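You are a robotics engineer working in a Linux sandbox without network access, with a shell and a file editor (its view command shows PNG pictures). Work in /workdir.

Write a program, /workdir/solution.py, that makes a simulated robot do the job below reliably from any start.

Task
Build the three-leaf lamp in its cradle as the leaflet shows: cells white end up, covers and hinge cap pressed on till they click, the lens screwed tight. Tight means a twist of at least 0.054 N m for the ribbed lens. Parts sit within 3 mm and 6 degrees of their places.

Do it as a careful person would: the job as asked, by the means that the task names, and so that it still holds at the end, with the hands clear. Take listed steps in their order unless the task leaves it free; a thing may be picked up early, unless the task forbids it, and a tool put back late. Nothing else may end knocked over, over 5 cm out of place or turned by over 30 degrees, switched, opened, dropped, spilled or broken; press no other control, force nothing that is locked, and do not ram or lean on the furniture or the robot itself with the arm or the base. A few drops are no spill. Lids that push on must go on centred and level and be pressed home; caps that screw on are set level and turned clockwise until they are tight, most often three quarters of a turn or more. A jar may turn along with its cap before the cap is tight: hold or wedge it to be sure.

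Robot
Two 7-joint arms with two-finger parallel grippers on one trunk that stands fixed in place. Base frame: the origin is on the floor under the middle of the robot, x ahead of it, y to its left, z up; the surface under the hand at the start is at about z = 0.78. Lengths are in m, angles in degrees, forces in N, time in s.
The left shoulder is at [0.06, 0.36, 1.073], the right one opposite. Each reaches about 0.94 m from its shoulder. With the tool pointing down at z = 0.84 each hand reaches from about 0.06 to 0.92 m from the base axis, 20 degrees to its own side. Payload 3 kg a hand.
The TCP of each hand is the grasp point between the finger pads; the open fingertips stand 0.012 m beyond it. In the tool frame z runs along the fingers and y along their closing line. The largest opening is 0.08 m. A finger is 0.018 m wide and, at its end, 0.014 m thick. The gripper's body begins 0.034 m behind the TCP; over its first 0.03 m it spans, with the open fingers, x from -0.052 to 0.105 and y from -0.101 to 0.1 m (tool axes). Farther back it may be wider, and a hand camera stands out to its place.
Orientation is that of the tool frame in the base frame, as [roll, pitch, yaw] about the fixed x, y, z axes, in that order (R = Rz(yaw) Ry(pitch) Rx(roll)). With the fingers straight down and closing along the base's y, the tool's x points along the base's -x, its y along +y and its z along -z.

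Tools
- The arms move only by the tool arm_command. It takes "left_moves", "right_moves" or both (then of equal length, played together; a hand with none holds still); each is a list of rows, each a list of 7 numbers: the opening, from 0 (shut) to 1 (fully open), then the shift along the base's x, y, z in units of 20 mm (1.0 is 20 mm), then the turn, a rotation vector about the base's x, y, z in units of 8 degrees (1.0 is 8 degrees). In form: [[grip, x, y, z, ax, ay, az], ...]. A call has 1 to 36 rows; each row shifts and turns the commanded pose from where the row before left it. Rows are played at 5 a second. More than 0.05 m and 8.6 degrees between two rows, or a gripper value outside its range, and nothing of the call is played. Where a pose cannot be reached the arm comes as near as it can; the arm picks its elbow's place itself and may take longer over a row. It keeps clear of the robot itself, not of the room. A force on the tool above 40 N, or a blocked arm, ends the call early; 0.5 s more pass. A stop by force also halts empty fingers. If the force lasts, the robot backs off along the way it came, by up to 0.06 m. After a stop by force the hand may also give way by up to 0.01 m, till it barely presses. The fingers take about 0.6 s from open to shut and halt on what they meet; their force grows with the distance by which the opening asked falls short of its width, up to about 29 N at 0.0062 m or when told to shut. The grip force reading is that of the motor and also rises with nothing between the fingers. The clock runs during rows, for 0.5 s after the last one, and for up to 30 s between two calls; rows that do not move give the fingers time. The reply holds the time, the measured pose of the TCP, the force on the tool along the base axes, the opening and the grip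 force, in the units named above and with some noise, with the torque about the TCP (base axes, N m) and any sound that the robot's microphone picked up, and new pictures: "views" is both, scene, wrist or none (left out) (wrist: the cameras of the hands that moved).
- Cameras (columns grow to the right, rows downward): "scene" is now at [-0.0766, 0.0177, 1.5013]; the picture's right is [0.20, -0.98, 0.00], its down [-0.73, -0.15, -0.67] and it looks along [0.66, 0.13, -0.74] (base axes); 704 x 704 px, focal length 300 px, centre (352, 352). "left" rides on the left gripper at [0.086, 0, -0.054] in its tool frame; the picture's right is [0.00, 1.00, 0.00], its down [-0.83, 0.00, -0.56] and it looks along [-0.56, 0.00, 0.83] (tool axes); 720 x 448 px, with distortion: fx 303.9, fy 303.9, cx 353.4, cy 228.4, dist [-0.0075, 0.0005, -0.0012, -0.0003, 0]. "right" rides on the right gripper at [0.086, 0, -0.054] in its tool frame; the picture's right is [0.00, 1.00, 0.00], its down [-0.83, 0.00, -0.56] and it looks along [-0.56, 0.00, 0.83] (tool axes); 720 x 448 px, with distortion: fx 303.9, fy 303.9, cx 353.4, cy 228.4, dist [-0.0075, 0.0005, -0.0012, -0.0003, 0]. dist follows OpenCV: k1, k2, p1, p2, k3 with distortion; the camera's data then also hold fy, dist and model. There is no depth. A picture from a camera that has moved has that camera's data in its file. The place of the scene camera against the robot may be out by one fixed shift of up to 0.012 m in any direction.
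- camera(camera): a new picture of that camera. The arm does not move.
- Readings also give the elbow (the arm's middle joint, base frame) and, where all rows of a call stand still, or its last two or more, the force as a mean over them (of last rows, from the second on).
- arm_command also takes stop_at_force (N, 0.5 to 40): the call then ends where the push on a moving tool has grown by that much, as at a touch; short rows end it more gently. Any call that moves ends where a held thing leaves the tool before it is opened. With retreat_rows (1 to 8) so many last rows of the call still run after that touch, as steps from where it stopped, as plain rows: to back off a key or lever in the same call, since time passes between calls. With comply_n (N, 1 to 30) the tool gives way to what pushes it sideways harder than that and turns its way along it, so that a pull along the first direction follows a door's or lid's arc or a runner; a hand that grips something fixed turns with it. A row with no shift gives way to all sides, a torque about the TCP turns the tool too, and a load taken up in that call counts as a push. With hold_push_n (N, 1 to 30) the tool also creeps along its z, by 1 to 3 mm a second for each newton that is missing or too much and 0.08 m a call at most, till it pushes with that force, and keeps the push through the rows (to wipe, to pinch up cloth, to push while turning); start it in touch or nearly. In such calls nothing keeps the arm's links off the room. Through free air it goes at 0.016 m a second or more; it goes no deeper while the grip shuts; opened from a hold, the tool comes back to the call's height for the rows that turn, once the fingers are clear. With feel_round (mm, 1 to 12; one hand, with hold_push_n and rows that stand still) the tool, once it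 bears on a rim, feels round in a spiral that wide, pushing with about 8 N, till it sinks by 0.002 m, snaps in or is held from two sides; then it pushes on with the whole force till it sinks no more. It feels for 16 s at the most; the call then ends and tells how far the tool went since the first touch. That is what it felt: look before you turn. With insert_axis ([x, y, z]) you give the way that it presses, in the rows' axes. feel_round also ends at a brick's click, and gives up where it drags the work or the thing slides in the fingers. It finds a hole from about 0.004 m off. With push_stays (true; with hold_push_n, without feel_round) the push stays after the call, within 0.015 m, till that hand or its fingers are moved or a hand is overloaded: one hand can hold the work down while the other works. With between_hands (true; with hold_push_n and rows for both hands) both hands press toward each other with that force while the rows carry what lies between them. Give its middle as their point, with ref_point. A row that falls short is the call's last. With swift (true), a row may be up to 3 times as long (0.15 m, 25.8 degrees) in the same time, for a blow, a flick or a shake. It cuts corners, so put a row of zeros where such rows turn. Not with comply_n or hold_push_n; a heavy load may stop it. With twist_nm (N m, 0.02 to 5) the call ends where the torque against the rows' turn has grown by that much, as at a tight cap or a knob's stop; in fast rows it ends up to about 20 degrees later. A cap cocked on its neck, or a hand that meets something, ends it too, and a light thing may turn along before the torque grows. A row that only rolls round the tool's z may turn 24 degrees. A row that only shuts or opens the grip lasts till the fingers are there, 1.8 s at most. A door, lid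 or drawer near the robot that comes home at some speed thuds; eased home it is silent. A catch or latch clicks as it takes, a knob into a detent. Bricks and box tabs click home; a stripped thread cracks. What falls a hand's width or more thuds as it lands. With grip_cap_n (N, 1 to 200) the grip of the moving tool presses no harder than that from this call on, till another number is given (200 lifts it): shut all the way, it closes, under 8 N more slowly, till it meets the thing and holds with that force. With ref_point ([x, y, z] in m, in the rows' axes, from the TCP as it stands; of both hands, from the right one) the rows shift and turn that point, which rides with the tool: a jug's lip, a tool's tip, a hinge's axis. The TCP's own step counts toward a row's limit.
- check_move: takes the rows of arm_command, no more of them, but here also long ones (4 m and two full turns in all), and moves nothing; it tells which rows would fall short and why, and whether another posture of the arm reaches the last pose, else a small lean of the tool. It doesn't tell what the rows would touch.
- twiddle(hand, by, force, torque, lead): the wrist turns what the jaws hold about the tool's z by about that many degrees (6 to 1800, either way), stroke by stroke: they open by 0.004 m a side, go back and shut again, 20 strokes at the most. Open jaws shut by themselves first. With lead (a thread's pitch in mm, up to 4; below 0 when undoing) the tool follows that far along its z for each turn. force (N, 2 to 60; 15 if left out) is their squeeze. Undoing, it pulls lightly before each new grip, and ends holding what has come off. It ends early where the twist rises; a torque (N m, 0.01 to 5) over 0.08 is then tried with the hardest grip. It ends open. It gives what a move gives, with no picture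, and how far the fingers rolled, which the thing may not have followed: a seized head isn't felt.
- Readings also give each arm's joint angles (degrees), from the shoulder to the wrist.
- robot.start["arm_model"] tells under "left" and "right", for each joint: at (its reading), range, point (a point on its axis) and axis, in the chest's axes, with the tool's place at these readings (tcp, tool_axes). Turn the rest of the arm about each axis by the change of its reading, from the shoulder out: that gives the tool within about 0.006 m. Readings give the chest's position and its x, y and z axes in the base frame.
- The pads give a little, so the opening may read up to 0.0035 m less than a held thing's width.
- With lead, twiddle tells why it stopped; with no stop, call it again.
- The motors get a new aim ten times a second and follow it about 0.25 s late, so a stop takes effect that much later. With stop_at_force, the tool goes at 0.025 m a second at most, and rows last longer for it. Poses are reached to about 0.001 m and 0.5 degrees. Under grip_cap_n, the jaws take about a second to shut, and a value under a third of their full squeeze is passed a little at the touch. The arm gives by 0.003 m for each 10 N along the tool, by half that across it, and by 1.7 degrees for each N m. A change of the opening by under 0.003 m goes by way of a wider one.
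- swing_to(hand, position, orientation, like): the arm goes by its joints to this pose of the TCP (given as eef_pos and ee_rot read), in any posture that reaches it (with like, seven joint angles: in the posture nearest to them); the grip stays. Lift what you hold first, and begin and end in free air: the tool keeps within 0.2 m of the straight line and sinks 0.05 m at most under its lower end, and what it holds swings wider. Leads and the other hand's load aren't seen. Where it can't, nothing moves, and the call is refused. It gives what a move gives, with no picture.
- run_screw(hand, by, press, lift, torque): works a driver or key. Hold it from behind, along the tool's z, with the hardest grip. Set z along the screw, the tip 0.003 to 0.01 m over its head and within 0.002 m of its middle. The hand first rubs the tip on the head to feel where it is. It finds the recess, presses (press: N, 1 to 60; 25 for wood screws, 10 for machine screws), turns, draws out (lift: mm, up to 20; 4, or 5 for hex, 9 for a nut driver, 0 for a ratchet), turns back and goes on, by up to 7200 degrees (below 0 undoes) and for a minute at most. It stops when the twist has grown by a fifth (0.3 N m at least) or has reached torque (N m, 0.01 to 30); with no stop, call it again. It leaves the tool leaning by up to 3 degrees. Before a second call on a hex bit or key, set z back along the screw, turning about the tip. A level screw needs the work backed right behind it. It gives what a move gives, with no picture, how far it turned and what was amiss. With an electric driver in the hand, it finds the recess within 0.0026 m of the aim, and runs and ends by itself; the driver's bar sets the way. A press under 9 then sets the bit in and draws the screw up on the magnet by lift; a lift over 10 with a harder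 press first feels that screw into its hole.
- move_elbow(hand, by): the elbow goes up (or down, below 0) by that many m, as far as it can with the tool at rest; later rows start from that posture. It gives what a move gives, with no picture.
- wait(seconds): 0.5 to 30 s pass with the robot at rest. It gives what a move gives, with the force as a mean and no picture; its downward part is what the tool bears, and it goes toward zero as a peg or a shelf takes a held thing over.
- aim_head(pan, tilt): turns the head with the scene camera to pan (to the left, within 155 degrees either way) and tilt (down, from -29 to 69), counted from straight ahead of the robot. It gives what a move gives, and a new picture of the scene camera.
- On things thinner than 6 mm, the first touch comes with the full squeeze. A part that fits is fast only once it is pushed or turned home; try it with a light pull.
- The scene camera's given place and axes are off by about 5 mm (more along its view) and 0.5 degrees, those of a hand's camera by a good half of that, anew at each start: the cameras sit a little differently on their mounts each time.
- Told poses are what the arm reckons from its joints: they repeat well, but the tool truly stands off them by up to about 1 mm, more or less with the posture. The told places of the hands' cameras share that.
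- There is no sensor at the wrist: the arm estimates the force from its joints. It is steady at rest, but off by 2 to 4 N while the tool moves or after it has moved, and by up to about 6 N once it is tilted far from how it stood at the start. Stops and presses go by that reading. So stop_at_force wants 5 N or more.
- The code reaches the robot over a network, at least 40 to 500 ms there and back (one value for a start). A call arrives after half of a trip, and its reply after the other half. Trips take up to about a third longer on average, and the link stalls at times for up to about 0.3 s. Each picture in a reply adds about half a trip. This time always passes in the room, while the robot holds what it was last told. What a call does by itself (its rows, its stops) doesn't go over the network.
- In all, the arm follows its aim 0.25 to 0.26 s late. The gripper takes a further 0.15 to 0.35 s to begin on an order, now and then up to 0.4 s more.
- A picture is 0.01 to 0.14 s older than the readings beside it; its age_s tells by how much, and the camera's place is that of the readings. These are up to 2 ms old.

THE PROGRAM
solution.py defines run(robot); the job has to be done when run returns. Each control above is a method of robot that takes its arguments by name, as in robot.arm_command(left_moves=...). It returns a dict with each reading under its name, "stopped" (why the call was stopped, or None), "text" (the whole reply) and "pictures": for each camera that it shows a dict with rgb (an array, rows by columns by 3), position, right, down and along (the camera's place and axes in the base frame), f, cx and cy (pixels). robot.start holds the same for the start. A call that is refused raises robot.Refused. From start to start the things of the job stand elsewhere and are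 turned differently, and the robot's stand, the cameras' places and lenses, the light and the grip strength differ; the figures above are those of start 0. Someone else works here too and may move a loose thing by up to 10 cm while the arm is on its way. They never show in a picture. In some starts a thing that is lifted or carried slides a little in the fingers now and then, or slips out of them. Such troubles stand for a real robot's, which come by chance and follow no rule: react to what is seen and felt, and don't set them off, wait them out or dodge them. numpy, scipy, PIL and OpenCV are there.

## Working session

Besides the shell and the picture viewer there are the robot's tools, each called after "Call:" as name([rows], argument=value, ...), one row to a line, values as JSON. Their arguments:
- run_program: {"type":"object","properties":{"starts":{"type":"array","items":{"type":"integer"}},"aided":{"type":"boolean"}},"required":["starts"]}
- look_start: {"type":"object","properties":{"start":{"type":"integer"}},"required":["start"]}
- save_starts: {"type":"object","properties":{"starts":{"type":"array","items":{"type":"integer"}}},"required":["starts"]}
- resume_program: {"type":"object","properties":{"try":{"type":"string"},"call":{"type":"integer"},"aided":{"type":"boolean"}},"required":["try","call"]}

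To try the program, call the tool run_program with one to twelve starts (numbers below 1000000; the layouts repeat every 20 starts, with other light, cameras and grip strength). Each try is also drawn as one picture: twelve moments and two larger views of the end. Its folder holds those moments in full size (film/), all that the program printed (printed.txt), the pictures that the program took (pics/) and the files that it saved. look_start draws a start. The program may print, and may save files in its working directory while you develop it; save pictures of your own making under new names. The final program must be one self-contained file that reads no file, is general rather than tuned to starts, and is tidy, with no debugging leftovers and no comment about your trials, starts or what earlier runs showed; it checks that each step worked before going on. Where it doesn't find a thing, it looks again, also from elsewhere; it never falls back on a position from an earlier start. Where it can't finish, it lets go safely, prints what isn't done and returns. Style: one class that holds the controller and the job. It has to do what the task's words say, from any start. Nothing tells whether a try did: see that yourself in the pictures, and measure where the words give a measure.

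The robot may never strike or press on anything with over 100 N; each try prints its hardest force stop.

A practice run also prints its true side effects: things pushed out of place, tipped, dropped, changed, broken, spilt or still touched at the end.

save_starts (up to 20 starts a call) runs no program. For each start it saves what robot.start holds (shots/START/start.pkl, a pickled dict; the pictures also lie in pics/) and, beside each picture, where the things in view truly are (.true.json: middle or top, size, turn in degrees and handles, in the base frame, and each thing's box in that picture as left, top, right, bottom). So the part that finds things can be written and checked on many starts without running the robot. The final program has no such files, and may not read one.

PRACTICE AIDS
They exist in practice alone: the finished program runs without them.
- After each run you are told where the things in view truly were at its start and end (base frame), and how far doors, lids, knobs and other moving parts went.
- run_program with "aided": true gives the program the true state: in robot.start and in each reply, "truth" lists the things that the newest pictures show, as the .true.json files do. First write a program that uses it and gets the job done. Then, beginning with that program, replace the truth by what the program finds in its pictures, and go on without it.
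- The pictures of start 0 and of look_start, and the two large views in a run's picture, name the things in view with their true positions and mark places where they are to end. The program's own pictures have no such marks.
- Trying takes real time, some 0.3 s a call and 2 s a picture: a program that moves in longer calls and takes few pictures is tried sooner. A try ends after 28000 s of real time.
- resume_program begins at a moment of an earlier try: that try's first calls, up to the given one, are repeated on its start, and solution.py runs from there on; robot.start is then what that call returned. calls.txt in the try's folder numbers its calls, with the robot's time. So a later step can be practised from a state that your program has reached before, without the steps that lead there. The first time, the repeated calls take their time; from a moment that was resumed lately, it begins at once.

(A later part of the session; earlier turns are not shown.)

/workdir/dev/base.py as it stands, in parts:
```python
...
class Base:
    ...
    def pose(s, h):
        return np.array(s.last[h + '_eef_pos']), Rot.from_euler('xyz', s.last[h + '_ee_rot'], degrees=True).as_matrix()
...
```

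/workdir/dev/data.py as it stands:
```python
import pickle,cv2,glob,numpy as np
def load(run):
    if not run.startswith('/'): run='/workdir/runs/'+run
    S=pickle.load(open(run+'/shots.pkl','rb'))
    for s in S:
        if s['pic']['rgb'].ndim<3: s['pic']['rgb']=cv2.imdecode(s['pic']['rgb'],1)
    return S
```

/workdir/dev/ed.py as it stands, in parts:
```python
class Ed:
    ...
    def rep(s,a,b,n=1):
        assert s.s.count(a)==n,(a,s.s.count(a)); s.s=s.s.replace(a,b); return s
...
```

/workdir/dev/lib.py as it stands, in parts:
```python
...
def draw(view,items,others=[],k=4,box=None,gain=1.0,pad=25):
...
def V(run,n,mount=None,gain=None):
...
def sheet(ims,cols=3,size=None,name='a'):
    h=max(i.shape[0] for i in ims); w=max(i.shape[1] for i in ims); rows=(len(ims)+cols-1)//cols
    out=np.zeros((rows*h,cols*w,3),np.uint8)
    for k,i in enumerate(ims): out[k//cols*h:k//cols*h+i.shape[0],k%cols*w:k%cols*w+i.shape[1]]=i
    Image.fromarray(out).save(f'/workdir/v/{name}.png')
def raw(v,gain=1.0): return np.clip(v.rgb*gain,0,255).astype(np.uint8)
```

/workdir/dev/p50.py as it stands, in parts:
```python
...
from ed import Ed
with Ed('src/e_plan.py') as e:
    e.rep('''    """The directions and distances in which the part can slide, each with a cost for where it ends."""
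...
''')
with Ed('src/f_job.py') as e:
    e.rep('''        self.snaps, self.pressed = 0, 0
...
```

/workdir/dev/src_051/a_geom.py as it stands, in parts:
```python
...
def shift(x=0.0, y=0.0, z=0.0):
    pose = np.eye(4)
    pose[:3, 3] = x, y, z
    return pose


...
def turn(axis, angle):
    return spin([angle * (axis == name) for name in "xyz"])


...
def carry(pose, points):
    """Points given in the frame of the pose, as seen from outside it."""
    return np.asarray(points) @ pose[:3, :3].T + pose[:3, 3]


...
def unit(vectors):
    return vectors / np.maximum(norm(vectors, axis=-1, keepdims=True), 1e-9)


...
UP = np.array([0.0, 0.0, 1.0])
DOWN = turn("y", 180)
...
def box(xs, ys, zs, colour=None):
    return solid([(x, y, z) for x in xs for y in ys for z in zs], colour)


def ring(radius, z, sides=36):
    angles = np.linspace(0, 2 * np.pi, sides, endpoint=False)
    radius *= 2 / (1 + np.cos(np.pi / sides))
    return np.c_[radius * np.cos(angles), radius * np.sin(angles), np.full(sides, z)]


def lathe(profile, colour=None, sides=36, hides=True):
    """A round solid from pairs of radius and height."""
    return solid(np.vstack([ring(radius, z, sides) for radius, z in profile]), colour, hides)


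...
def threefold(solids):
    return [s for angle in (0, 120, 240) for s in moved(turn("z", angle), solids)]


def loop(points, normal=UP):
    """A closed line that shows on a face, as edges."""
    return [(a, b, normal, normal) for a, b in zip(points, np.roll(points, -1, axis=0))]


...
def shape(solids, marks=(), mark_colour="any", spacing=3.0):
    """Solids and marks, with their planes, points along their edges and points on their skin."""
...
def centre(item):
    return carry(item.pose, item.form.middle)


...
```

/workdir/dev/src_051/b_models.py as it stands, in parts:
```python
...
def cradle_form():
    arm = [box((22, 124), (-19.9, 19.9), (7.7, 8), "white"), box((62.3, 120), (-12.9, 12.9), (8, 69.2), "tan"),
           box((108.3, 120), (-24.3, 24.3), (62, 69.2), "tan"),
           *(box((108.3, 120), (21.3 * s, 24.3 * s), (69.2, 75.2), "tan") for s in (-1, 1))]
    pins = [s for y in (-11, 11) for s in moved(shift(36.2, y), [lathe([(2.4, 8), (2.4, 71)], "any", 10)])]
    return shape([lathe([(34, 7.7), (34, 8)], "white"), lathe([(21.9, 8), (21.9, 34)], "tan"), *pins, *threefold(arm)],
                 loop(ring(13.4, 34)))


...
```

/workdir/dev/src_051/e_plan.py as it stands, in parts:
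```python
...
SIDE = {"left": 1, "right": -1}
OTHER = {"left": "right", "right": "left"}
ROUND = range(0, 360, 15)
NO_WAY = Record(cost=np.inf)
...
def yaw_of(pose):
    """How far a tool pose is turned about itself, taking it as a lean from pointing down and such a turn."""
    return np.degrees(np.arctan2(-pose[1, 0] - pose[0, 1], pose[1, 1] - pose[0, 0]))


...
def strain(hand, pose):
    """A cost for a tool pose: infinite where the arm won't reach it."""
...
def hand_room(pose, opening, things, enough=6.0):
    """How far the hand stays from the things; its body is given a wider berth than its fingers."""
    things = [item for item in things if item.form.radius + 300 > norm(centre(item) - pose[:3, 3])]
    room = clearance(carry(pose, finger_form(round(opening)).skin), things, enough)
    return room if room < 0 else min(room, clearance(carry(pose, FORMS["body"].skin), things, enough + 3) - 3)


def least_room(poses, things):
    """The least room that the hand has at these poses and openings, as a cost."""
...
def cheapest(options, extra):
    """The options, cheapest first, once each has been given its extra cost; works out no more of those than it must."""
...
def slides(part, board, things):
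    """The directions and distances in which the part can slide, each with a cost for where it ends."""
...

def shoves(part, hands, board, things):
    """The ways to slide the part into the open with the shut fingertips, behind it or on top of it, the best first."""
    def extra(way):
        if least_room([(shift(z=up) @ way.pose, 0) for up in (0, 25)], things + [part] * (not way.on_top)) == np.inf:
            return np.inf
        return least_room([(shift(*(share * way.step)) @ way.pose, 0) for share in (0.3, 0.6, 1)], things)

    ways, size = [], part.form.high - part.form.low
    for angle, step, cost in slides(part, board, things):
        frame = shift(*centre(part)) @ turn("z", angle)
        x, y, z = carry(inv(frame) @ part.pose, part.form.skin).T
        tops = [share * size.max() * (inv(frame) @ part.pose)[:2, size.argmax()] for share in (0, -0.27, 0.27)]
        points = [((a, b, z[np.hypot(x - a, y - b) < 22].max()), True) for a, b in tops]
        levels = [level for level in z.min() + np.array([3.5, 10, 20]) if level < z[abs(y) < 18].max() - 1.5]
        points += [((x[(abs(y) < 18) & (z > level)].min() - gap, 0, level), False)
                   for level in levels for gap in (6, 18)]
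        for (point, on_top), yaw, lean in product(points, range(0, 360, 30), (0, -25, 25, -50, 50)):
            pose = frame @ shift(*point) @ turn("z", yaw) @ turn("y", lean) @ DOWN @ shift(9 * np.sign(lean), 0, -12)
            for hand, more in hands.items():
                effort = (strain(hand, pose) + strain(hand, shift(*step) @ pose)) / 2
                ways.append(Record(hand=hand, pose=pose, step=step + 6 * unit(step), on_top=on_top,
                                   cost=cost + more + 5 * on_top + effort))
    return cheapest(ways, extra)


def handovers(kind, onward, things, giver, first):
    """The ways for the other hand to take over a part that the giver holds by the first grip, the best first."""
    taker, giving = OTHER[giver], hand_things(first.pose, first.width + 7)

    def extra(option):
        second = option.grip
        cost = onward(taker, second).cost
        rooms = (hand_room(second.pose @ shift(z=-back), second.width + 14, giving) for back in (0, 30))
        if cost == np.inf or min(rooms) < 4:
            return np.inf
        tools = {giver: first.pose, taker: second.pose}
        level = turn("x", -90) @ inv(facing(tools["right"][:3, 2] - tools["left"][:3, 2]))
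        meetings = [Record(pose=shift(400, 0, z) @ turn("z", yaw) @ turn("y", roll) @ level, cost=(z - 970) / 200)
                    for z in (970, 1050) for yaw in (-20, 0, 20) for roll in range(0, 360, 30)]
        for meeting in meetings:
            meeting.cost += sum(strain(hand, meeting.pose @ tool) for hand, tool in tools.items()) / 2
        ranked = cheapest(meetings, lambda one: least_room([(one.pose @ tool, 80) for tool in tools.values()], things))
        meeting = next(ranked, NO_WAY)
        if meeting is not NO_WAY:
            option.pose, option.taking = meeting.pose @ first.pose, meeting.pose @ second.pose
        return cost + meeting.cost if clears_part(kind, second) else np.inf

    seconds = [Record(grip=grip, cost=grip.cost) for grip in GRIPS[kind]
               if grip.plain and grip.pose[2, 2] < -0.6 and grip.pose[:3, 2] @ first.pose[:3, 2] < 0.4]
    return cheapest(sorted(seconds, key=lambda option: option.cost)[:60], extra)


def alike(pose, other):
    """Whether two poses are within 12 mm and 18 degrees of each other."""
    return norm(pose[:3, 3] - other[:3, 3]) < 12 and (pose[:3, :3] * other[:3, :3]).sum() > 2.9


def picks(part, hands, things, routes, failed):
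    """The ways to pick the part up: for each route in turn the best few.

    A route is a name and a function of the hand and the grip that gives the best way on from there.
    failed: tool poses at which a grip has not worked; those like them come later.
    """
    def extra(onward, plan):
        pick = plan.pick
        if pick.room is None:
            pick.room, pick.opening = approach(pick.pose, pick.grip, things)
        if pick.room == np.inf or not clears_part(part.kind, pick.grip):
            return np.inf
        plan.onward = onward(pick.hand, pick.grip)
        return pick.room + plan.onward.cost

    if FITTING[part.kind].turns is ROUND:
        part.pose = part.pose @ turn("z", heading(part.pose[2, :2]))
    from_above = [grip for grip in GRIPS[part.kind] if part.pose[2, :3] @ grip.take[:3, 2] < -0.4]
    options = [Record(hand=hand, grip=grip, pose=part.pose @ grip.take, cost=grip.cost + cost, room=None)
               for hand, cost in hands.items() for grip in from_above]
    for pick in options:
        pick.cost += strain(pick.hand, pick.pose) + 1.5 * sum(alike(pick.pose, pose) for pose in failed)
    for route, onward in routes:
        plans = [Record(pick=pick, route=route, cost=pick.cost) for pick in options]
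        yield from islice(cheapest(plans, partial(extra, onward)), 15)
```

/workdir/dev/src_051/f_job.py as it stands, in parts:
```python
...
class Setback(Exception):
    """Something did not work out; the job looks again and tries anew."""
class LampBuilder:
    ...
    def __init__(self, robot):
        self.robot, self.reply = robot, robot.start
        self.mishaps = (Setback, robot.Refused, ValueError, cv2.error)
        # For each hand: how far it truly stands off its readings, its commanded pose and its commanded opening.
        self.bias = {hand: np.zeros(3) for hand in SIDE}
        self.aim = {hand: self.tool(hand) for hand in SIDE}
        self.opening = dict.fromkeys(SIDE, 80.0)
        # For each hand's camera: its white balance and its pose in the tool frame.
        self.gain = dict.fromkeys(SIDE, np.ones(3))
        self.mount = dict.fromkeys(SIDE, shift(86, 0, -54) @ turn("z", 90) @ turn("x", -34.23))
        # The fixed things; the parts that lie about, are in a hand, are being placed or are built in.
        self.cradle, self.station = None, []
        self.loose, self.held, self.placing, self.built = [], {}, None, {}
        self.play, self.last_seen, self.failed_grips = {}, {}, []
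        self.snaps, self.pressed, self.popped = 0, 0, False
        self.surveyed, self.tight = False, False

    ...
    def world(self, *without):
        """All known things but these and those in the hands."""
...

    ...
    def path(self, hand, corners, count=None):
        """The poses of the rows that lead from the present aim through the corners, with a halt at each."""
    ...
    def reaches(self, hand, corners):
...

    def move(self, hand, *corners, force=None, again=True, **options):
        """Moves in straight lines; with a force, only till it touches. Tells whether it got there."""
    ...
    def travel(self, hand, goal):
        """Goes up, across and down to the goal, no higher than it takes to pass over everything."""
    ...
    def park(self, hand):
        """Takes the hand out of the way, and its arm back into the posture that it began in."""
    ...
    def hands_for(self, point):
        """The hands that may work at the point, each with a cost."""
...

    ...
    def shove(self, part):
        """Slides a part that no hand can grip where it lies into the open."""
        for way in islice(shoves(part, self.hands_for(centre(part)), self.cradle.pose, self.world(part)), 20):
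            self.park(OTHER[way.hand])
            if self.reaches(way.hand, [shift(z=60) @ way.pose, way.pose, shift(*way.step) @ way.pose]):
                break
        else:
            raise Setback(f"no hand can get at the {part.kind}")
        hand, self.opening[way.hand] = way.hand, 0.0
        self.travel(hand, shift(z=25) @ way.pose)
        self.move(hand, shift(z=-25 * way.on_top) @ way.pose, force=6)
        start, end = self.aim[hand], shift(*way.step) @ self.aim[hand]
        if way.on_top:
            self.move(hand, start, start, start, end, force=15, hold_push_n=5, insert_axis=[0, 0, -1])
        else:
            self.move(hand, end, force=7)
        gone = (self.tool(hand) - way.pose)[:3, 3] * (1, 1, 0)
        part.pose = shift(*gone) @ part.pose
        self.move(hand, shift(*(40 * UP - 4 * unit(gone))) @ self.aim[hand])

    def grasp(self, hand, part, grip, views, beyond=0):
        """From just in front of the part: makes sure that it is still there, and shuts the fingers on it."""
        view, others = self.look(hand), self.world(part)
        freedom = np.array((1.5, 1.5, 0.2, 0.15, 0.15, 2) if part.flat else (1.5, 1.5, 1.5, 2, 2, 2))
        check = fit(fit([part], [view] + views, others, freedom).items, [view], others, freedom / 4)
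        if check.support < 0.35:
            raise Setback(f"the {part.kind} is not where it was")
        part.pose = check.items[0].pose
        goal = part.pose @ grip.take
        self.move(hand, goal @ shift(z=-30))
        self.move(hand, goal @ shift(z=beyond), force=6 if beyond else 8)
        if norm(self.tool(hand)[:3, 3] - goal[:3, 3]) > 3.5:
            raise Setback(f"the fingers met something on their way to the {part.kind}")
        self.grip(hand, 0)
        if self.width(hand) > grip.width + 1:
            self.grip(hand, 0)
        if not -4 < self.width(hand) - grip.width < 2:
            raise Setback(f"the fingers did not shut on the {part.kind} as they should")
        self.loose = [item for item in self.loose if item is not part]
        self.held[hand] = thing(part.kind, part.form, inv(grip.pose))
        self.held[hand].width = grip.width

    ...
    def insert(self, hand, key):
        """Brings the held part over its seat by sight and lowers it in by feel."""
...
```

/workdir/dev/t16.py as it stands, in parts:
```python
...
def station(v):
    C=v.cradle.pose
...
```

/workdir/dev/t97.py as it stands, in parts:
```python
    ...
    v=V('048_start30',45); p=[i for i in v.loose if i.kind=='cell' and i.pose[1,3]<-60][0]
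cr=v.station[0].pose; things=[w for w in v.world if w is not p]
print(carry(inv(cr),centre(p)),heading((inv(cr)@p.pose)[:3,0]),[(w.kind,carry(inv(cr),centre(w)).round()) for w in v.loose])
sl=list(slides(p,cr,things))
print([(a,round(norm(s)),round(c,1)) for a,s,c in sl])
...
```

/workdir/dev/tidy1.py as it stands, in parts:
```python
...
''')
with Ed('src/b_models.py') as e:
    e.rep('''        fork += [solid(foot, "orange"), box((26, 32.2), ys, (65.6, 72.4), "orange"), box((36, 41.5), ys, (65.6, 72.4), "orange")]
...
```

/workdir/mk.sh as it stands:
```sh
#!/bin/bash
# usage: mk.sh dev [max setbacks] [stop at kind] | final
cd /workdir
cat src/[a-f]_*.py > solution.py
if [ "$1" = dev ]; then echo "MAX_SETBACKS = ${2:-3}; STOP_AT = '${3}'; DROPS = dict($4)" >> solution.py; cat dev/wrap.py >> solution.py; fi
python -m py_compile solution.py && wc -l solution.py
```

```bash
cd /workdir/dev && cat > t98.py <<'EOF'
from lib import *
import time
v=V('052_start51',95); p=[i for i in v.loose if i.kind=='strip'][0]
cr=v.station[0].pose; things=[w for w in v.world if w is not p and w.kind!='lens']
print([(a,round(norm(s)),round(c,1)) for a,s,c in slides(p,cr,things)])
t=time.time()
for w in islice(shoves(p,{'left':0,'right':0},cr,things),6): print(w.hand,w.step,w.on_top,round(w.cost,1),carry(inv(cr),carry(w.pose,(0,0,12))),w.pose[:3,2],round(yaw_of(w.pose)),round(time.time()-t))
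print(time.time()-t)
EOF
timeout 500 python t98.py
```

```text
[(0, 30, 7.1), (0, 60, 7.8), (0, 90, 8.1), (30, 30, 7.6), (30, 60, 8.4), (30, 90, 9.1), (60, 30, 7.9), (60, 60, 8.7), (90, 30, 8.1), (90, 60, 8.7), (120, 30, 7.8), (120, 60, 8.0), (120, 90, 8.3), (120, 130, 9.5), (150, 30, 7.7), (150, 60, 8.0), (150, 90, 8.2), (150, 130, 7.8), (180, 30, 7.5), (180, 60, 8.3), (180, 90, 8.6), (180, 130, 8.2), (210, 30, 7.4), (210, 60, 8.2), (210, 90, 9.0), (210, 130, 8.7), (240, 30, 6.9), (240, 60, 7.6), (240, 90, 7.9), (270, 30, 6.6), (270, 60, 6.6), (270, 90, -1.6), (300, 30, 6.5), (300, 60, -1.9), (300, 90, -2.4), (330, 30, 6.8), (330, 60, -1.2), (330, 90, 6.6)]
97.8501296043396
```

```bash
cd /workdir/dev && sed -e "s/things=\[w for w in v.world if w is not p\]/things=[w for w in v.world if w is not p and w.kind!='lens']/" -e "s/^sl=list(slides(p,cr,things))/sl=[s for s in slides(p,cr,things) if s[2]<0]/" t97.py > t99.py && timeout 550 python t99.py a
```

```text
[ 35.84 -48.48   2.58] 23.697042123636706 [('cap', array([93., 95., 14.])), ('strip', array([ 36., -48.,   3.])), ('cover', array([ 152., -438.,   -1.])), ('cover', array([ -14., -413.,    2.])), ('cover', array([ 170., -306.,    8.])), ('lens', array([ 92., -92.,  13.]))]
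[(270, 90, -1.6), (300, 60, -1.9), (300, 90, -2.4), (330, 60, -1.2)]
12 45.44721174240112
2
270 90 [-0.  0.  3.] True 315 50 -47 1.7 4.1 [1, 1, -3, 6] [6, 6, 6] [4, 5, 2]
270 90 [  8. -18.   3.] True 285 50 47 1.7 1.0 [-2, -4, -3, 6] [3, 6, 6] [4, 2, 5]
```

```bash
cd /workdir/dev && cat > t100.py <<'EOF'
from lib import *
ims=[]
for n in (7,8,9,95):
    v=V('052_start51',n); ims.append(draw(v,[v.station[0]] if v.station else [],k=700) if n==95 else cv2.resize(raw(v)[20:420,160:560],None,fx=1.75,fy=1.75,interpolation=cv2.INTER_CUBIC))
sheet(ims,2,(700,700))
EOF
python t100.py; sed -n '/^def sheet/,/^def raw/p' lib.py
```

```text
def sheet(ims,cols=3,size=None,name='a'):
    h=max(i.shape[0] for i in ims); w=max(i.shape[1] for i in ims); rows=(len(ims)+cols-1)//cols
    out=np.zeros((rows*h,cols*w,3),np.uint8)
    for k,i in enumerate(ims): out[k//cols*h:k//cols*h+i.shape[0],k%cols*w:k%cols*w+i.shape[1]]=i
    Image.fromarray(out).save(f'/workdir/v/{name}.png')
def raw(v,gain=1.0): return np.clip(v.rgb*gain,0,255).astype(np.uint8)
```

View /workdir/v/a.png

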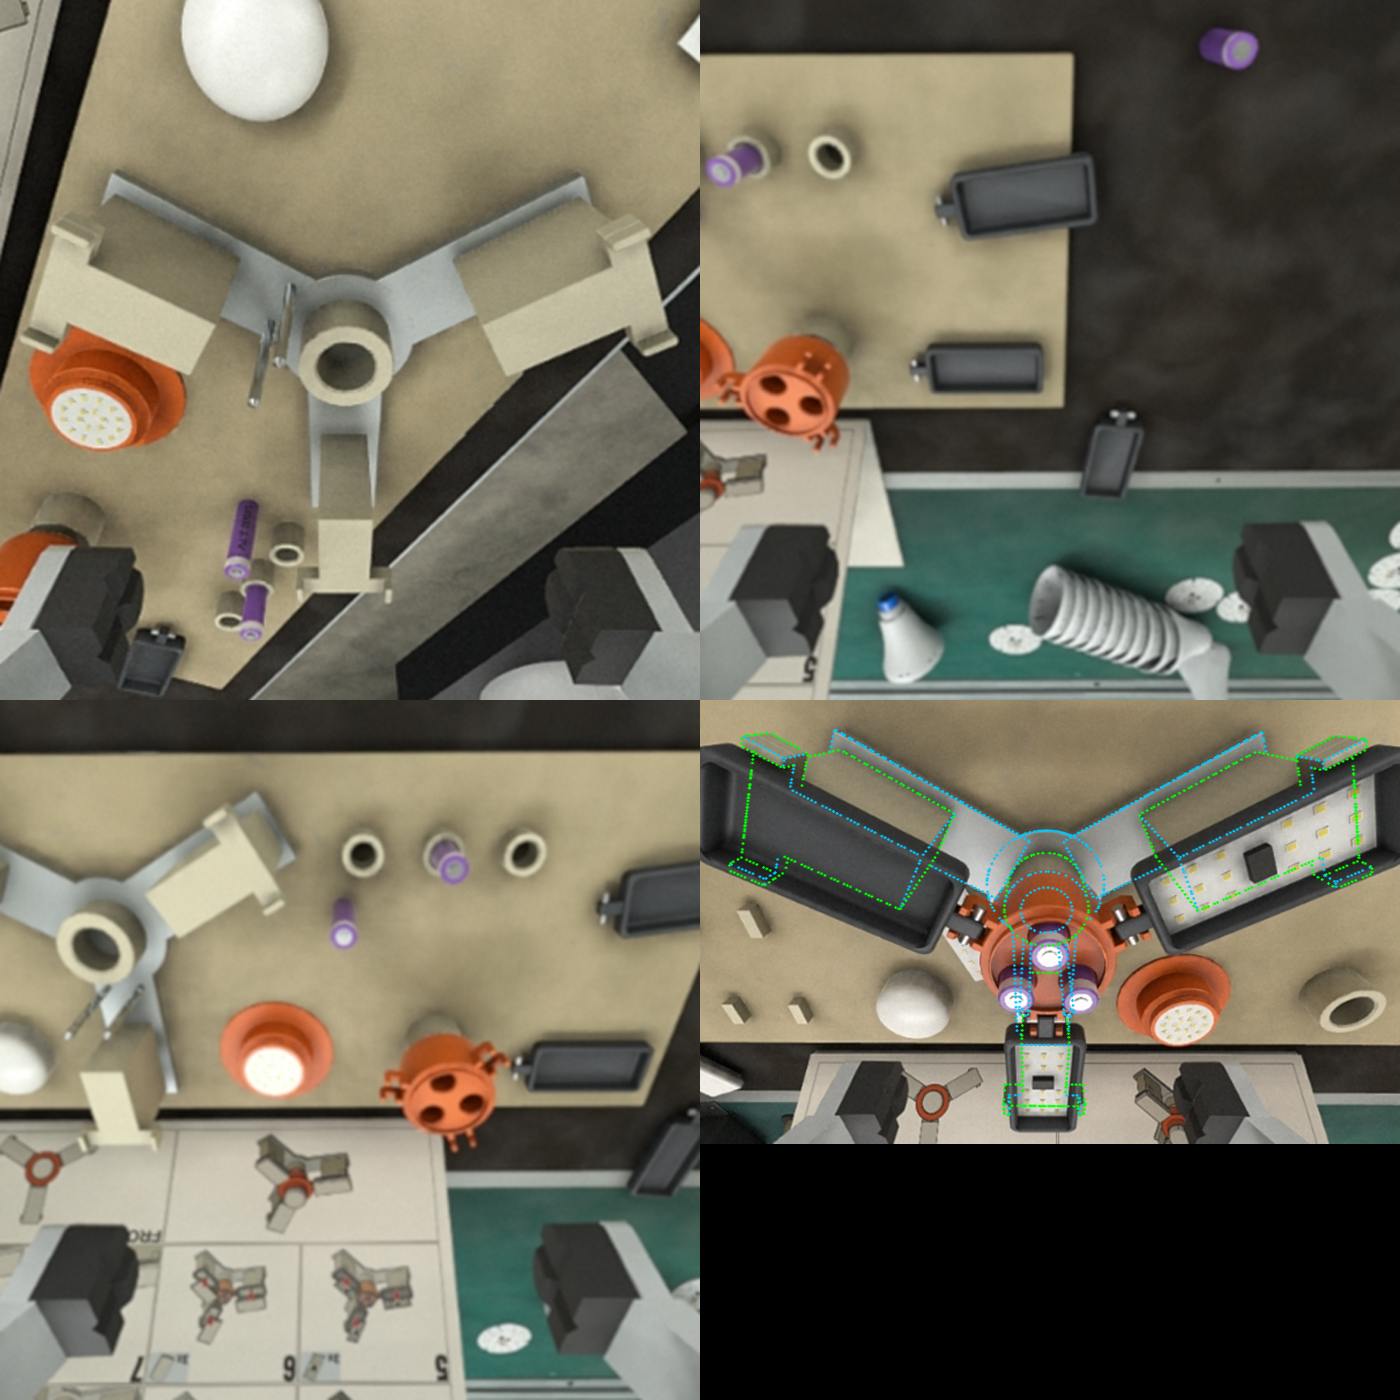

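```bash
cd /workdir && cat > /tmp/e1.py <<'EOF'
import sys; sys.path.insert(0,'dev')
from ed import Ed
with Ed('src/b_models.py') as e:
    e.rep('''    arm = [box((22, 124), (-19.9, 19.9), (7.7, 8), "white"), box((62.3, 120), (-12.9, 12.9), (8, 69.2), "tan"),
           box((108.3, 120), (-24.3, 24.3), (62, 69.2), "tan"),
''','''    arm = [box((22, 124), (-19.9, 19.9), (7.7, 8), "white"), box((0, 123.5), (-19.4, 19.4), (0, 7.6)),
           box((62.3, 120), (-12.9, 12.9), (8, 69.2), "tan"), box((108.3, 120), (-24.3, 24.3), (62, 69.2), "tan"),
''')
    e.rep('''    return shape([lathe([(34, 7.7), (34, 8)], "white"), lathe([(21.9, 8), (21.9, 34)], "tan"), *pins, *threefold(arm)],
                 loop(ring(13.4, 34)))
''','''    foot = [lathe([(34, 7.7), (34, 8)], "white"), lathe([(33.5, 0), (33.5, 7.6)], sides=12)]
    return shape([*foot, lathe([(21.9, 8), (21.9, 34)], "tan"), *pins, *threefold(arm)], loop(ring(13.4, 34)))
''')
with Ed('src/e_plan.py') as e:
    s=open('src/e_plan.py').read()
    a=s.index('def shoves('); b=s.index('def handovers(')
    e.rep(s[a:b],'''def touch_points(part, frame):
    """Where a fingertip can slide the part along the frame's x, and whether that is on top of it or behind it."""
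    pose, size = inv(frame) @ part.pose, part.form.high - part.form.low
    x, y, z = carry(pose, part.form.skin).T
    tops = [share * size.max() * pose[:2, size.argmax()] for share in (0, -0.27, 0.27)]
    levels = [level for level in z.min() + np.array([3.5, 10, 20]) if level < z[abs(y) < 18].max() - 1.5]
    return ([((a, b, z[np.hypot(x - a, y - b) < 22].max()), True) for a, b in tops]
            + [((x[(abs(y) < 18) & (z > level)].min() - gap, 0, level), False) for level in levels for gap in (6, 18)])


def shoves(part, hands, board, things):
    """The ways to slide the part into the open, the best first: with the shut fingers, else with one of the open."""
    def extra(way):
        coming = [way.pose @ shift(z=-back) for back in (0, 25, 60)] + [shift(z=40) @ way.pose @ shift(z=-60)]
        if least_room([(pose, way.opening) for pose in coming], things + [part] * (not way.on_top)) == np.inf:
            return np.inf
        return least_room([(shift(*(share * way.step)) @ way.pose, way.opening) for share in (0.3, 0.6, 1)], things)

    def ways(opening, fingers, yaws, leans):
        for angle, step, cost in moves:
            frame = shift(*centre(part)) @ turn("z", angle)
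            for (point, on_top), yaw, lean, y in product(touch_points(part, frame), yaws, leans, fingers):
                tool = turn("z", yaw) @ turn("y", lean) @ DOWN @ shift(9 * np.sign(lean), y, -12)
                pose = frame @ shift(*point) @ tool
                for hand, more in hands.items():
                    effort = (strain(hand, pose) + strain(hand, shift(*step) @ pose)) / 2
                    yield Record(hand=hand, pose=pose, opening=opening, step=step + 6 * unit(step), on_top=on_top,
                                 cost=cost + more + 5 * on_top + effort)

    moves = list(slides(part, board, things))
    yield from cheapest(ways(0, [0], ROUND[::2], (0, -25, 25, -50, 50)), extra)
    yield from cheapest(ways(80, (-47, 47), ROUND, (0, -25, 25, -40, 40, -50, 50)), extra)


''')
with Ed('src/f_job.py') as e:
    s=open('src/f_job.py').read()
    a=s.index('        hand, self.opening[way.hand] = way.hand, 0.0'); b=s.index('    def grasp(')
    e.rep(s[a:b],'''        hand, self.opening[way.hand] = way.hand, way.opening
        self.travel(hand, way.pose @ shift(z=-60))
        self.move(hand, shift(z=2 * way.on_top) @ way.pose, force=6)
        if way.on_top:
            self.move(hand, shift(z=-25) @ way.pose, force=6)
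        start, end = self.aim[hand], shift(*way.step) @ self.aim[hand]
        if way.on_top:
            self.move(hand, start, start, start, end, force=15, hold_push_n=5, insert_axis=[0, 0, -1])
        else:
            self.move(hand, end, force=7)
        gone = (self.tool(hand) - way.pose)[:3, 3] * (1, 1, 0)
        part.pose = shift(*gone) @ part.pose
        free = shift(*(4 * UP if way.on_top else -4 * unit(way.step))) @ self.aim[hand]
        self.move(hand, free, free @ shift(z=-60))

''')
    e.rep('[shift(z=60) @ way.pose, way.pose, shift(*way.step) @ way.pose]','[way.pose @ shift(z=-60), way.pose, shift(*way.step) @ way.pose]')
EOF
python /tmp/e1.py && awk 'length>120' src/* ; cd dev; sed -i "s/ and w.kind!='lens'//" t98.py; timeout 500 python t98.py
```

```text
[(0, 30, 7.1), (240, 30, 6.9), (240, 60, 7.6), (240, 90, 7.9)]
58.510995388031006
```

```bash
cd /workdir/dev && cat > t101.py <<'EOF'
from lib import *
v=V('052_start51',95); p=[i for i in v.loose if i.kind=='strip'][0]
cr=v.station[0].pose; things=[w for w in v.world if w is not p]
c=centre(p)+(0,0,2.6)
ax=p.pose[:3,0]; ay=p.pose[:3,1]
out=[]
for a in (-30,-20,-10,0,10,20,30):
  for b in (-10,0,10):
    pt=c+a*ax+b*ay-(0,0,3.6*(abs(a)>12))
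    for yaw in range(0,360,10):
      for lean in (-50,-45,-40,-30,30,40,45,50):
        for y in (47,-47):
          pose=shift(*pt)@turn('z',yaw)@turn('y',lean)@DOWN@shift(9*np.sign(lean),y,-12)
          if min(strain(h,pose) for h in SIDE)==np.inf: continue
          r=hand_room(pose,80,things)
          if r>1: out.append((round(r,1),a,b,yaw,lean,y,[round(hand_room(pose@shift(z=-k),80,things)) for k in (25,60,90,120)],[round(hand_room(shift(z=40)@pose@shift(z=-k),80,things)) for k in (60,90,120)],
             [round(min(hand_room(shift(*carry(turn('z',an),(d,0,0)))@pose,80,things) for d in (10,20,36))) for an in (240,270,300,330,0)]))
print(len(out))
for o in sorted(out,key=lambda o:-max(o[-1])-o[0])[:25]: print(*o)
EOF
timeout 550 python t101.py
```

```text
61
5.2 -10 -10 320 40 -47 [6, 6, 6, 6] [6, 6, 6] [3, 5, 2, -4, 1]
5.0 10 -10 310 40 -47 [6, 6, 6, 6] [6, 6, 6] [5, 2, -9, -9, 1]
5.2 -10 -10 320 45 -47 [6, 6, 6, 6] [6, 6, 6] [2, 3, 0, -6, 1]
4.9 10 -10 310 45 -47 [6, 6, 6, 6] [6, 6, 6] [3, 0, -10, -10, 0]
2.8 0 -10 320 40 -47 [6, 6, 6, 6] [6, 6, 6] [5, 5, -3, -7, -3]
2.7 0 -10 310 40 -47 [6, 6, 6, 6] [6, 6, 6] [4, 5, -3, -7, 1]
4.6 0 -10 320 45 -47 [6, 6, 6, 6] [6, 6, 6] [3, 3, -5, -8, -1]
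5.1 -10 -10 330 50 -47 [6, 6, 6, 6] [6, 6, 6] [2, 0, -2, -7, -1]
3.5 0 -10 310 45 -47 [6, 6, 6, 6] [6, 6, 6] [3, 3, -4, -8, 0]
2.3 -10 -10 330 45 -47 [6, 6, 6, 6] [6, 6, 6] [2, 4, 0, -5, -3]
2.0 10 -10 320 45 -47 [5, 6, 6, 6] [6, 6, 6] [4, 0, -10, -11, -4]
5.1 -10 0 320 50 -47 [6, 6, 6, 6] [6, 6, 6] [-3, 0, 0, -2, -2]
4.8 -10 -10 320 50 -47 [6, 6, 6, 6] [6, 6, 6] [-3, 0, -2, -7, -1]
1.5 -10 0 320 45 -47 [6, 6, 6, 6] [6, 6, 6] [3, 3, 3, 0, -4]
1.5 10 0 310 45 -47 [6, 6, 6, 6] [6, 6, 6] [2, 3, -5, -4, -4]
1.6 -30 -10 310 40 -47 [6, 6, 6, 6] [6, 6, 6] [2, 1, 2, 2, 2]
1.6 -30 -10 320 30 -47 [6, 6, 6, 6] [6, 6, 6] [0, -4, 2, 2, 2]
1.6 -30 -10 320 40 -47 [6, 6, 6, 6] [6, 6, 6] [-1, -4, 2, 2, 2]
1.6 -30 -10 330 40 -47 [6, 6, 6, 6] [6, 6, 6] [-4, 0, 2, 2, 2]
1.6 -30 -10 340 45 -47 [6, 6, 6, 6] [6, 6, 6] [1, 2, 2, -2, 0]
1.6 -30 -10 340 50 -47 [6, 6, 6, 6] [6, 6, 6] [-1, 2, -2, -2, -3]
1.6 -30 0 310 45 -47 [6, 6, 6, 6] [6, 6, 6] [2, 0, 0, 0, -1]
1.6 -30 0 320 40 -47 [6, 6, 6, 6] [6, 6, 6] [2, -1, 2, 2, 2]
1.6 -30 0 320 45 -47 [6, 6, 6, 6] [6, 6, 6] [0, -2, 0, 0, 2]
1.6 -30 10 320 50 -47 [6, 6, 6, 6] [6, 6, 6] [2, -6, -2, -2, 0]
```

```bash
cd /workdir && cat > /tmp/e2.py <<'EOF'
import sys; sys.path.insert(0,'dev')
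from ed import Ed
with Ed('src/e_plan.py') as e:
    e.rep('''    tops = [share * size.max() * pose[:2, size.argmax()] for share in (0, -0.27, 0.27)]
''','''    _, across, along = (size * pose[:2, :3]).T[size.argsort()]
    tops = [a * along + b * across for a in (0, -0.27, 0.27) for b in (0, -0.33, 0.33)[:1 + 2 * (norm(across) > 25)]]
''')
EOF
python /tmp/e2.py && awk 'length>120' src/* ; cd dev; timeout 570 python t98.py
```

```text
[(0, 30, 7.1), (240, 30, 6.9), (240, 60, 7.6), (240, 90, 7.9)]
left [-18.   -31.18   0.  ] True 13.1 [  1.68 -85.87  10.97] [-0.45  0.45 -0.77] -45 66
left [-18.   -31.18   0.  ] True 13.1 [-16.61 -93.9   10.97] [-0.45  0.45 -0.77] -45 69
right [-18.   -31.18   0.  ] True 13.3 [  1.68 -85.87  10.97] [-0.45  0.45 -0.77] -45 82
left [36.  0.  0.] True 13.4 [-16.61 -93.9   10.97] [-0.45  0.45 -0.77] -45 86
right [-18.   -31.18   0.  ] True 13.5 [-16.61 -93.9   10.97] [-0.45  0.45 -0.77] -45 90
right [36.  0.  0.] True 13.6 [-16.61 -93.9   10.97] [-0.45  0.45 -0.77] -45 97
97.08103251457214
```

```bash
cd /workdir && ./mk.sh dev 6 cover 'resume=("052_start51",95)' && grep -n "call 27[0-9]" runs/052_start51/log.txt | head; sed -n '274,280p' runs/052_start51/calls.txt | cut -c1-120
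```

```text
2231 solution.py
131:== install ('strip', 2) call 272 t 404.9 cpu 80 v 93 snaps 0
135:  SETBACK no hand can get at the strip call 276 v 95
136:== install ('strip', 2) call 278 t 443.8 cpu 160 v 95 snaps 0
274 409.9 s camera
275 411.5 s arm_command
276 411.6 s camera
277 442.5 s arm_command
278 443.8 s arm_command
279 445.8 s arm_command
280 446.0 s camera
```

Call:
resume_program(try="052_start51", call=277, aided=true)

```text
start 51: the program ran to its end; ended at 792 s after 140 calls; force stops 0; side effects: none; picture: runs/053_start51/film.png
truly, at the start (base frame, m): orange hub middle [0.589, 0.26, 0.825], turned -70.0 degrees; purple cell middle [0.401, 0.506, 0.805], turned -140.0 degrees; grey leaf middle [0.697, 0.472, 0.787], turned -7.0 degrees; light strip middle [0.447, -0.155, 0.8], turned -90.0 degrees; purple cell middle [0.453, 0.25, 0.813], turned -90.0 degrees; grey leaf middle [0.48, 0.396, 0.794], turned 98.0 degrees; light strip middle [0.525, -0.155, 0.8], turned -90.0 degrees; purple cell middle [0.488, 0.194, 0.813], turned 17.0 degrees; grey leaf middle [0.603, 0.365, 0.794], turned 90.0 degrees; light strip middle [0.603, -0.155, 0.8], turned -90.0 degrees; opal cover middle [0.486, -0.361, 0.791], turned 87.0 degrees; opal cover middle [0.672, -0.257, 0.791], turned -154.0 degrees; opal cover middle [0.652, -0.387, 0.786], turned 165.0 degrees; orange hinge cap middle [0.593, 0.146, 0.801], turned -90.0 degrees; ribbed lens middle [0.593, -0.042, 0.801], turned -90.0 degrees; lamp cradle middle [0.522, 0.05, 0.825], turned -90.0 degrees
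truly, at the end (base frame, m): orange hub middle [0.497, 0.056, 0.833], turned 30.0 degrees; purple cell middle [0.508, 0.062, 0.857], turned 173.0 degrees; grey leaf middle [0.462, -0.019, 0.863], turned -120.0 degrees; light strip middle [0.587, 0.049, 0.862], turned 180.0 degrees; purple cell middle [0.508, 0.037, 0.857], turned -84.0 degrees; grey leaf middle [0.58, 0.05, 0.863], turned 0.0 degrees; light strip middle [0.458, -0.025, 0.862], turned -120.0 degrees; purple cell middle [0.486, 0.05, 0.857], turned -9.0 degrees; grey leaf middle [0.461, 0.119, 0.863], turned 120.0 degrees; light strip middle [0.458, 0.124, 0.862], turned -60.0 degrees; opal cover middle [0.486, -0.361, 0.791], turned 87.0 degrees; opal cover middle [0.672, -0.257, 0.791], turned -154.0 degrees; opal cover middle [0.652, -0.387, 0.786], turned 165.0 degrees; orange hinge cap middle [0.593, 0.146, 0.801], turned -90.0 degrees; ribbed lens middle [0.593, -0.042, 0.801], turned -90.0 degrees; lamp cradle middle [0.522, 0.05, 0.825], turned -90.0 degrees
truly, parts that move: press ram slides from 0 (shut) to 105 (open) mm: 0 at the start, 0 to 0 on the way, 0 at the end; battery lead turns from 0 (shut) to 110 (open) degrees: -0 at the start, -0 to -0 on the way, -0 at the end; green press button slides from 0 (shut) to 5 (open) mm: -0 at the start, -0 to -0 on the way, -0 at the end
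setback: no good grip on the strip is to be had
setback: no good grip on the strip is to be had
dev stop
```

```bash
cd /workdir && grep -v "held v" runs/053_start51/log.txt | cut -c1-170 | head -70
```

```text
== install ('strip', 2) call 0 t 0 cpu 2 v 0 snaps 0
  located v2 strip 1.04 flat (537.7 0.4 787.9 | yaw 23.7 tilt 0.0) e-t [ 0.7 -0.6 -0.5] y-156.0 t0
  no plan
  drag
   #8 arm_command left [488.3 -47.7 809.7] F [-0.1, -0.9, 3.1] w 0.0799 stop: None heard: None
   #9 arm_command left [488.3 -47.7 804.4] F [0.4, -1.8, 1.4] w 0.0799 stop: stopped in row 1 (left hand): F heard: None
   #10 arm_command left [470.  -79.3 804.1] F [3.1, 1.7, 3.2] w 0.0799 stop: None heard: None
   shoved, cpu 63
  located v6 strip 1.09 flat (526.6 -18.4 788.1 | yaw 26.7 tilt 0.1) e-t [ 0.6  0.6 -0.3] y-153.0 t0
  no plan
  drag
   #22 arm_command left [513.4 -49.1 809.3] F [0.6, -1.3, 1.3] w 0.0799 stop: None heard: None
   #23 arm_command left [513.5 -48.9 804.5] F [-1.7, -2.3, 1.3] w 0.0799 stop: stopped in row 1 (left hand): F heard: None
   #24 arm_command left [512.3 -81.4 803.2] F [0.8, -1.3, 0.4] w 0.0799 stop: stopped in row 8 (left hand): F heard: None
   shoved, cpu 52
  located v10 strip 1.12 flat (526.2 -30.8 788.2 | yaw 27.5 tilt 0.1) e-t [ 0.2  0.2 -0.2] y-152.0 t0
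  no plan
  drag
   #36 arm_command left [529.2 -36.9 809.7] F [0.1, -2.1, 0.5] w 0.0 stop: None heard: None
   #37 arm_command left [529.  -37.2 806.6] F [0.5, -0.7, 2.9] w 0.0 stop: stopped in row 1 (left hand): F heard: None
   #38 arm_command left [530.2 -59.2 802.9] F [-0.1, -1.1, 2.5] w 0.0 stop: stopped in row 7 (left hand): F heard: None
   shoved, cpu 4
  located v12 strip 1.09 flat (526.8 -30.5 788.0 | yaw 27.6 tilt 0.0) e-t [ 0.8  0.5 -0.4] y-152.0 t0
  no plan
  drag
   #46 arm_command left [529.7 -35.9 809.9] F [0.8, -0.1, 2.7] w 0.0 stop: None heard: None
   #47 arm_command left [529.9 -36.5 806.9] F [1.3, -1.1, 0.3] w 0.0 stop: stopped in row 1 (left hand): F heard: None
   #48 arm_command left [530.8 -58.5 803.2] F [0.7, 0.4, 1.7] w 0.0 stop: stopped in row 7 (left hand): F heard: None
   shoved, cpu 4
  SETBACK no good grip on the strip is to be had call 49 v 12
== install ('strip', 2) call 51 t 605.5 cpu 137 v 12 snaps 0
  located v16 strip 1.18 flat (526.4 -31.0 788.2 | yaw 27.6 tilt 0.1) e-t [ 0.4  0.  -0.2] y-152.0 t0
  no plan
  drag
   #62 arm_command left [529.4 -37.3 809.7] F [-0.2, -0.8, 2.4] w 0.0 stop: None heard: None
   #63 arm_command left [529.8 -37.1 806.7] F [0.8, 0.0, 2.0] w 0.0 stop: stopped in row 1 (left hand): F heard: None
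   #64 arm_command left [529.4 -60.2 803.3] F [1.1, -1.6, 1.6] w 0.0 stop: stopped in row 7 (left hand): F heard: None
   shoved, cpu 4
  located v18 strip 1.12 flat (527.0 -31.0 788.0 | yaw 27.8 tilt 0.0) e-t [ 1.   0.  -0.4] y-152.0 t0
  no plan
  drag
   #72 arm_command left [548.8 -28.1 809.9] F [0.1, -0.7, 1.7] w 0.0 stop: None heard: None
   #73 arm_command left [548.5 -28.  804.7] F [1.8, -2.9, 3.5] w 0.0 stop: stopped in row 1 (left hand): F heard: None
   #74 arm_command left [548.4 -53.7 803.2] F [0.9, -0.8, -0.4] w 0.0 stop: stopped in row 8 (left hand): F heard: None
   shoved, cpu 4
  located v20 strip 1.09 flat (526.7 -33.2 788.0 | yaw 27.6 tilt 0.0) e-t [ 0.7 -0.2 -0.4] y-153.0 t0
  no plan
  drag
   #82 arm_command left [548.1 -29.7 809.7] F [-0.1, -3.6, 1.8] w 0.0 stop: None heard: None
   #83 arm_command left [547.9 -29.8 804.6] F [0.6, -1.1, 2.8] w 0.0 stop: stopped in row 1 (left hand): F heard: None
   #84 arm_command left [548.6 -52.8 803.2] F [-1.1, -1.8, 1.4] w 0.0 stop: stopped in row 7 (left hand): F heard: None
   shoved, cpu 6
  located v22 strip 1.12 flat (525.8 -37.9 788.0 | yaw 28.1 tilt 0.0) e-t [ 0.8  0.1 -0.4] y-152.0 t0
  no plan
  drag
   #92 arm_command left [542.4 -25.3 809.9] F [-0.2, -1.2, 1.4] w 0.0 stop: None heard: None
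   #93 arm_command left [542.6 -25.7 804.6] F [1.1, -1.2, 0.3] w 0.0 stop: stopped in row 1 (left hand): F heard: None
   #94 arm_command left [542.5 -74.2 803.1] F [1.3, -0.8, 1.0] w 0.0 stop: stopped in row 8 (left hand): F heard: None
   shoved, cpu 6
  SETBACK no good grip on the strip is to be had call 95 v 22
== install ('strip', 2) call 97 t 719.4 cpu 172 v 22 snaps 0
  located v26 strip 1.17 flat (522.1 -52.6 788.2 | yaw 30.1 tilt 0.0) e-t [ 0.1  0.4 -0.2] y-150.0 t0
  no plan
  drag
   #110 arm_command right [513.7 -39.2 806.3] F [1.0, 0.1, 1.5] w 0.0 stop: None heard: None
   #111 arm_command right [531.9 -70.8 806.4] F [0.2, 1.5, 0.0] w 0.0 stop: None heard: None
   shoved, cpu 3
  located v30 strip 1.21 flat (537.7 -79.4 788.5 | yaw 29.9 tilt 0.0) e-t [-0.3 -0.4  0.1] y-150.0 t0
  plan direct right cost 8.49 grip [-0.  -0.  13.8] [ 0.  0. -1.] cam -0.0 twist [0. 0. 0.] w 8 open 22 drop 0 cpu 1
   #125 arm_command right [537.6 -78.8 802. ] F [1.2, -1.3, 0.4] w 0.0226 stop: stopped in row 2 (right hand): F heard: None
```

```bash
cd /workdir && cat > /tmp/e3.py <<'EOF'
import sys; sys.path.insert(0,'dev')
from ed import Ed
with Ed('src/e_plan.py') as e:
    s=open('src/e_plan.py').read()
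    a=s.index('def shoves('); b=s.index('def handovers(')
    e.rep(s[a:b],'''def shoves(part, hands, board, things, tried):
    """The ways to slide the part into the open, the best first: with the shut fingers or with one of the open hand.

    tried: the touches of earlier attempts; those like them come later.
    """
    def room(way, pose):
        coming = [pose @ shift(z=-back) for back in (0, 25, 60)] + [shift(z=40) @ pose @ shift(z=-60)]
        if least_room([(one, way.opening) for one in coming], things + [part] * (not way.on_top)) == np.inf:
            return np.inf
        return least_room([(shift(*(share * way.step)) @ pose, way.opening) for share in (0.3, 0.6, 1)], things)

    def extra(way):
        angles = product(ROUND, (0, -25, 25, -40, 40, -50, 50), (-47, 47) if way.opening else [0])
        poses = [way.touch @ turn("z", yaw) @ turn("y", lean) @ DOWN @ shift(9 * np.sign(lean), finger, -12)
                 for yaw, lean, finger in angles]
        tools = [Record(hand=hand, pose=pose, cost=cost - min(hands.values())) for hand, cost in hands.items()
                 for pose in poses]
        for tool in tools:
            tool.cost += max(strain(tool.hand, tool.pose), strain(tool.hand, shift(*way.step) @ tool.pose))
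        way.tool = next(cheapest(tools, lambda tool: room(way, tool.pose)), NO_WAY)
        return way.tool.cost

    ways = []
    for angle, step, cost in slides(part, board, things):
        frame = shift(*centre(part)) @ turn("z", angle)
        for (point, on_top), opening in product(touch_points(part, frame), (0, 80)):
            touch = frame @ shift(*point)
            ways.append(Record(touch=touch, on_top=on_top, opening=opening, step=step + 6 * unit(step),
                               cost=cost + 6 * on_top + opening / 40 + 3 * sum(alike(touch, one) for one in tried)))
    return cheapest(ways, extra)


''')
    a=s.index('def alike('); b=s.index('def picks(')
    alike=s[a:b]
    e.rep(alike,'')
    e.rep('def touch_points(',alike+'def touch_points(')
with Ed('src/f_job.py') as e:
    s=open('src/f_job.py').read()
    a=s.index('        for way in islice(shoves('); b=s.index('    def grasp(')
    e.rep(s[a:b],'''        ways = shoves(part, self.hands_for(centre(part)), self.cradle.pose, self.world(part), self.shoved_at)
        for way in islice(ways, 20):
            hand, pose = way.tool.hand, way.tool.pose
            self.park(OTHER[hand])
            if self.reaches(hand, [pose @ shift(z=-60), pose, shift(*way.step) @ pose]):
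                break
        else:
            raise Setback(f"no hand can get at the {part.kind}")
        self.shoved_at.append(way.touch)
        self.opening[hand] = way.opening
        self.travel(hand, pose @ shift(z=-60))
        self.move(hand, shift(z=2 * way.on_top) @ pose, force=6)
        if way.on_top:
            self.move(hand, shift(z=-25) @ pose, force=6)
            start = self.aim[hand]
            self.move(hand, *[start] * 3, shift(*way.step) @ start, force=15, hold_push_n=5, insert_axis=[0, 0, -1])
        else:
            self.move(hand, shift(*way.step) @ self.aim[hand], force=7)
        part.pose = shift(*(self.tool(hand) - pose)[:2, 3]) @ part.pose
        free = shift(*(4 * UP if way.on_top else -4 * unit(way.step))) @ self.aim[hand]
        self.move(hand, free, free @ shift(z=-60))

''')
    e.rep('self.play, self.last_seen, self.failed_grips = {}, {}, []','self.play, self.last_seen, self.failed_grips, self.shoved_at = {}, {}, [], []')
EOF
python /tmp/e3.py && awk 'length>120' src/* ; ./mk.sh dev 6 cover 'resume=("052_start51",95)'; grep -n "def shift" -A4 src/a_geom.py; cd dev; cat > t102.py <<'EOF'
from lib import *
import time
for run,n,kind in (('052_start51',95,'strip'),('048_start30',45,'cell'),('053_start51',12,'strip')):
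    v=V(run,n); cr=v.station[0].pose
    p=min((i for i in v.loose if i.kind==kind),key=lambda i:norm(centre(i)-centre(v.station[0]))); things=[w for w in v.world if w is not p]
    print(run,carry(inv(cr),centre(p)),[(a,round(norm(s)),round(c,1)) for a,s,c in slides(p,cr,things)])
    t=time.time()
    for w in islice(shoves(p,{'left':0,'right':0},cr,things,[]),3): print(' ',w.tool.hand,w.step,w.on_top,w.opening,round(w.cost,1),carry(inv(cr),w.touch[:3,3]),w.tool.pose[:3,2],round(time.time()-t))
    print(time.time()-t)
EOF
timeout 570 python t102.py
```

```text
2240 solution.py
22:def shift(x=0.0, y=0.0, z=0.0):
23-    pose = np.eye(4)
24-    pose[:3, 3] = x, y, z
25-    return pose
26-
052_start51 [ 35.84 -48.48   2.58] [(0, 30, 7.1), (240, 30, 6.9), (240, 60, 7.6), (240, 90, 7.9)]
  left [-18.   -31.18   0.  ] True 80 16.1 [ 21.52 -65.57   5.18] [-0.45  0.45 -0.77] 167
  left [-18.   -31.18   0.  ] True 80 16.2 [ 39.82 -57.54   5.18] [-0.45  0.45 -0.77] 167
  right [36.  0.  0.] True 80 16.6 [ 21.52 -65.57   5.18] [-0.45  0.45 -0.77] 167
167.3609058856964
048_start30 [ 26.99 -61.29   8.62] [(30, 30, 7.2), (240, 30, 7.0), (240, 60, 7.6), (240, 90, 7.9), (270, 30, 6.8), (270, 60, 6.6), (300, 30, 6.4), (300, 60, 6.4), (300, 90, -1.6)]
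  right [ 48.   -83.14   0.  ] True 0 5.9 [ 31.4  -73.59  16.17] [-0.32  0.56 -0.77] 13
  right [ 48.   -83.14   0.  ] True 80 7.1 [ 31.4  -73.59  16.17] [-0.42  0.   -0.91] 31
  right [ 48.   -83.14   0.  ] True 80 7.3 [ 26.99 -61.29  16.12] [-0.37  0.21 -0.91] 35
35.392184019088745
053_start51 [  26.01 -102.92    2.9 ] [(90, 30, 6.8), (210, 30, 7.1), (210, 60, 7.9), (210, 90, 7.8), (210, 130, 7.1), (240, 30, 6.6), (240, 60, 6.9), (270, 30, -1.9), (300, 30, -2.2)]
  left [ 18.   -31.18   0.  ] False 0 -1.4 [ 19.93 -92.37   3.76] [-0.21  0.37 -0.91] 5
  left [ -0. -36.   0.] False 0 -1.1 [ 26.02 -89.75   3.76] [-0.21  0.37 -0.91] 5
  right [ 18.   -31.18   0.  ] False 0 -0.5 [ 13.94 -81.98   3.76] [-0.32  0.56 -0.77] 5
5.169595718383789
```

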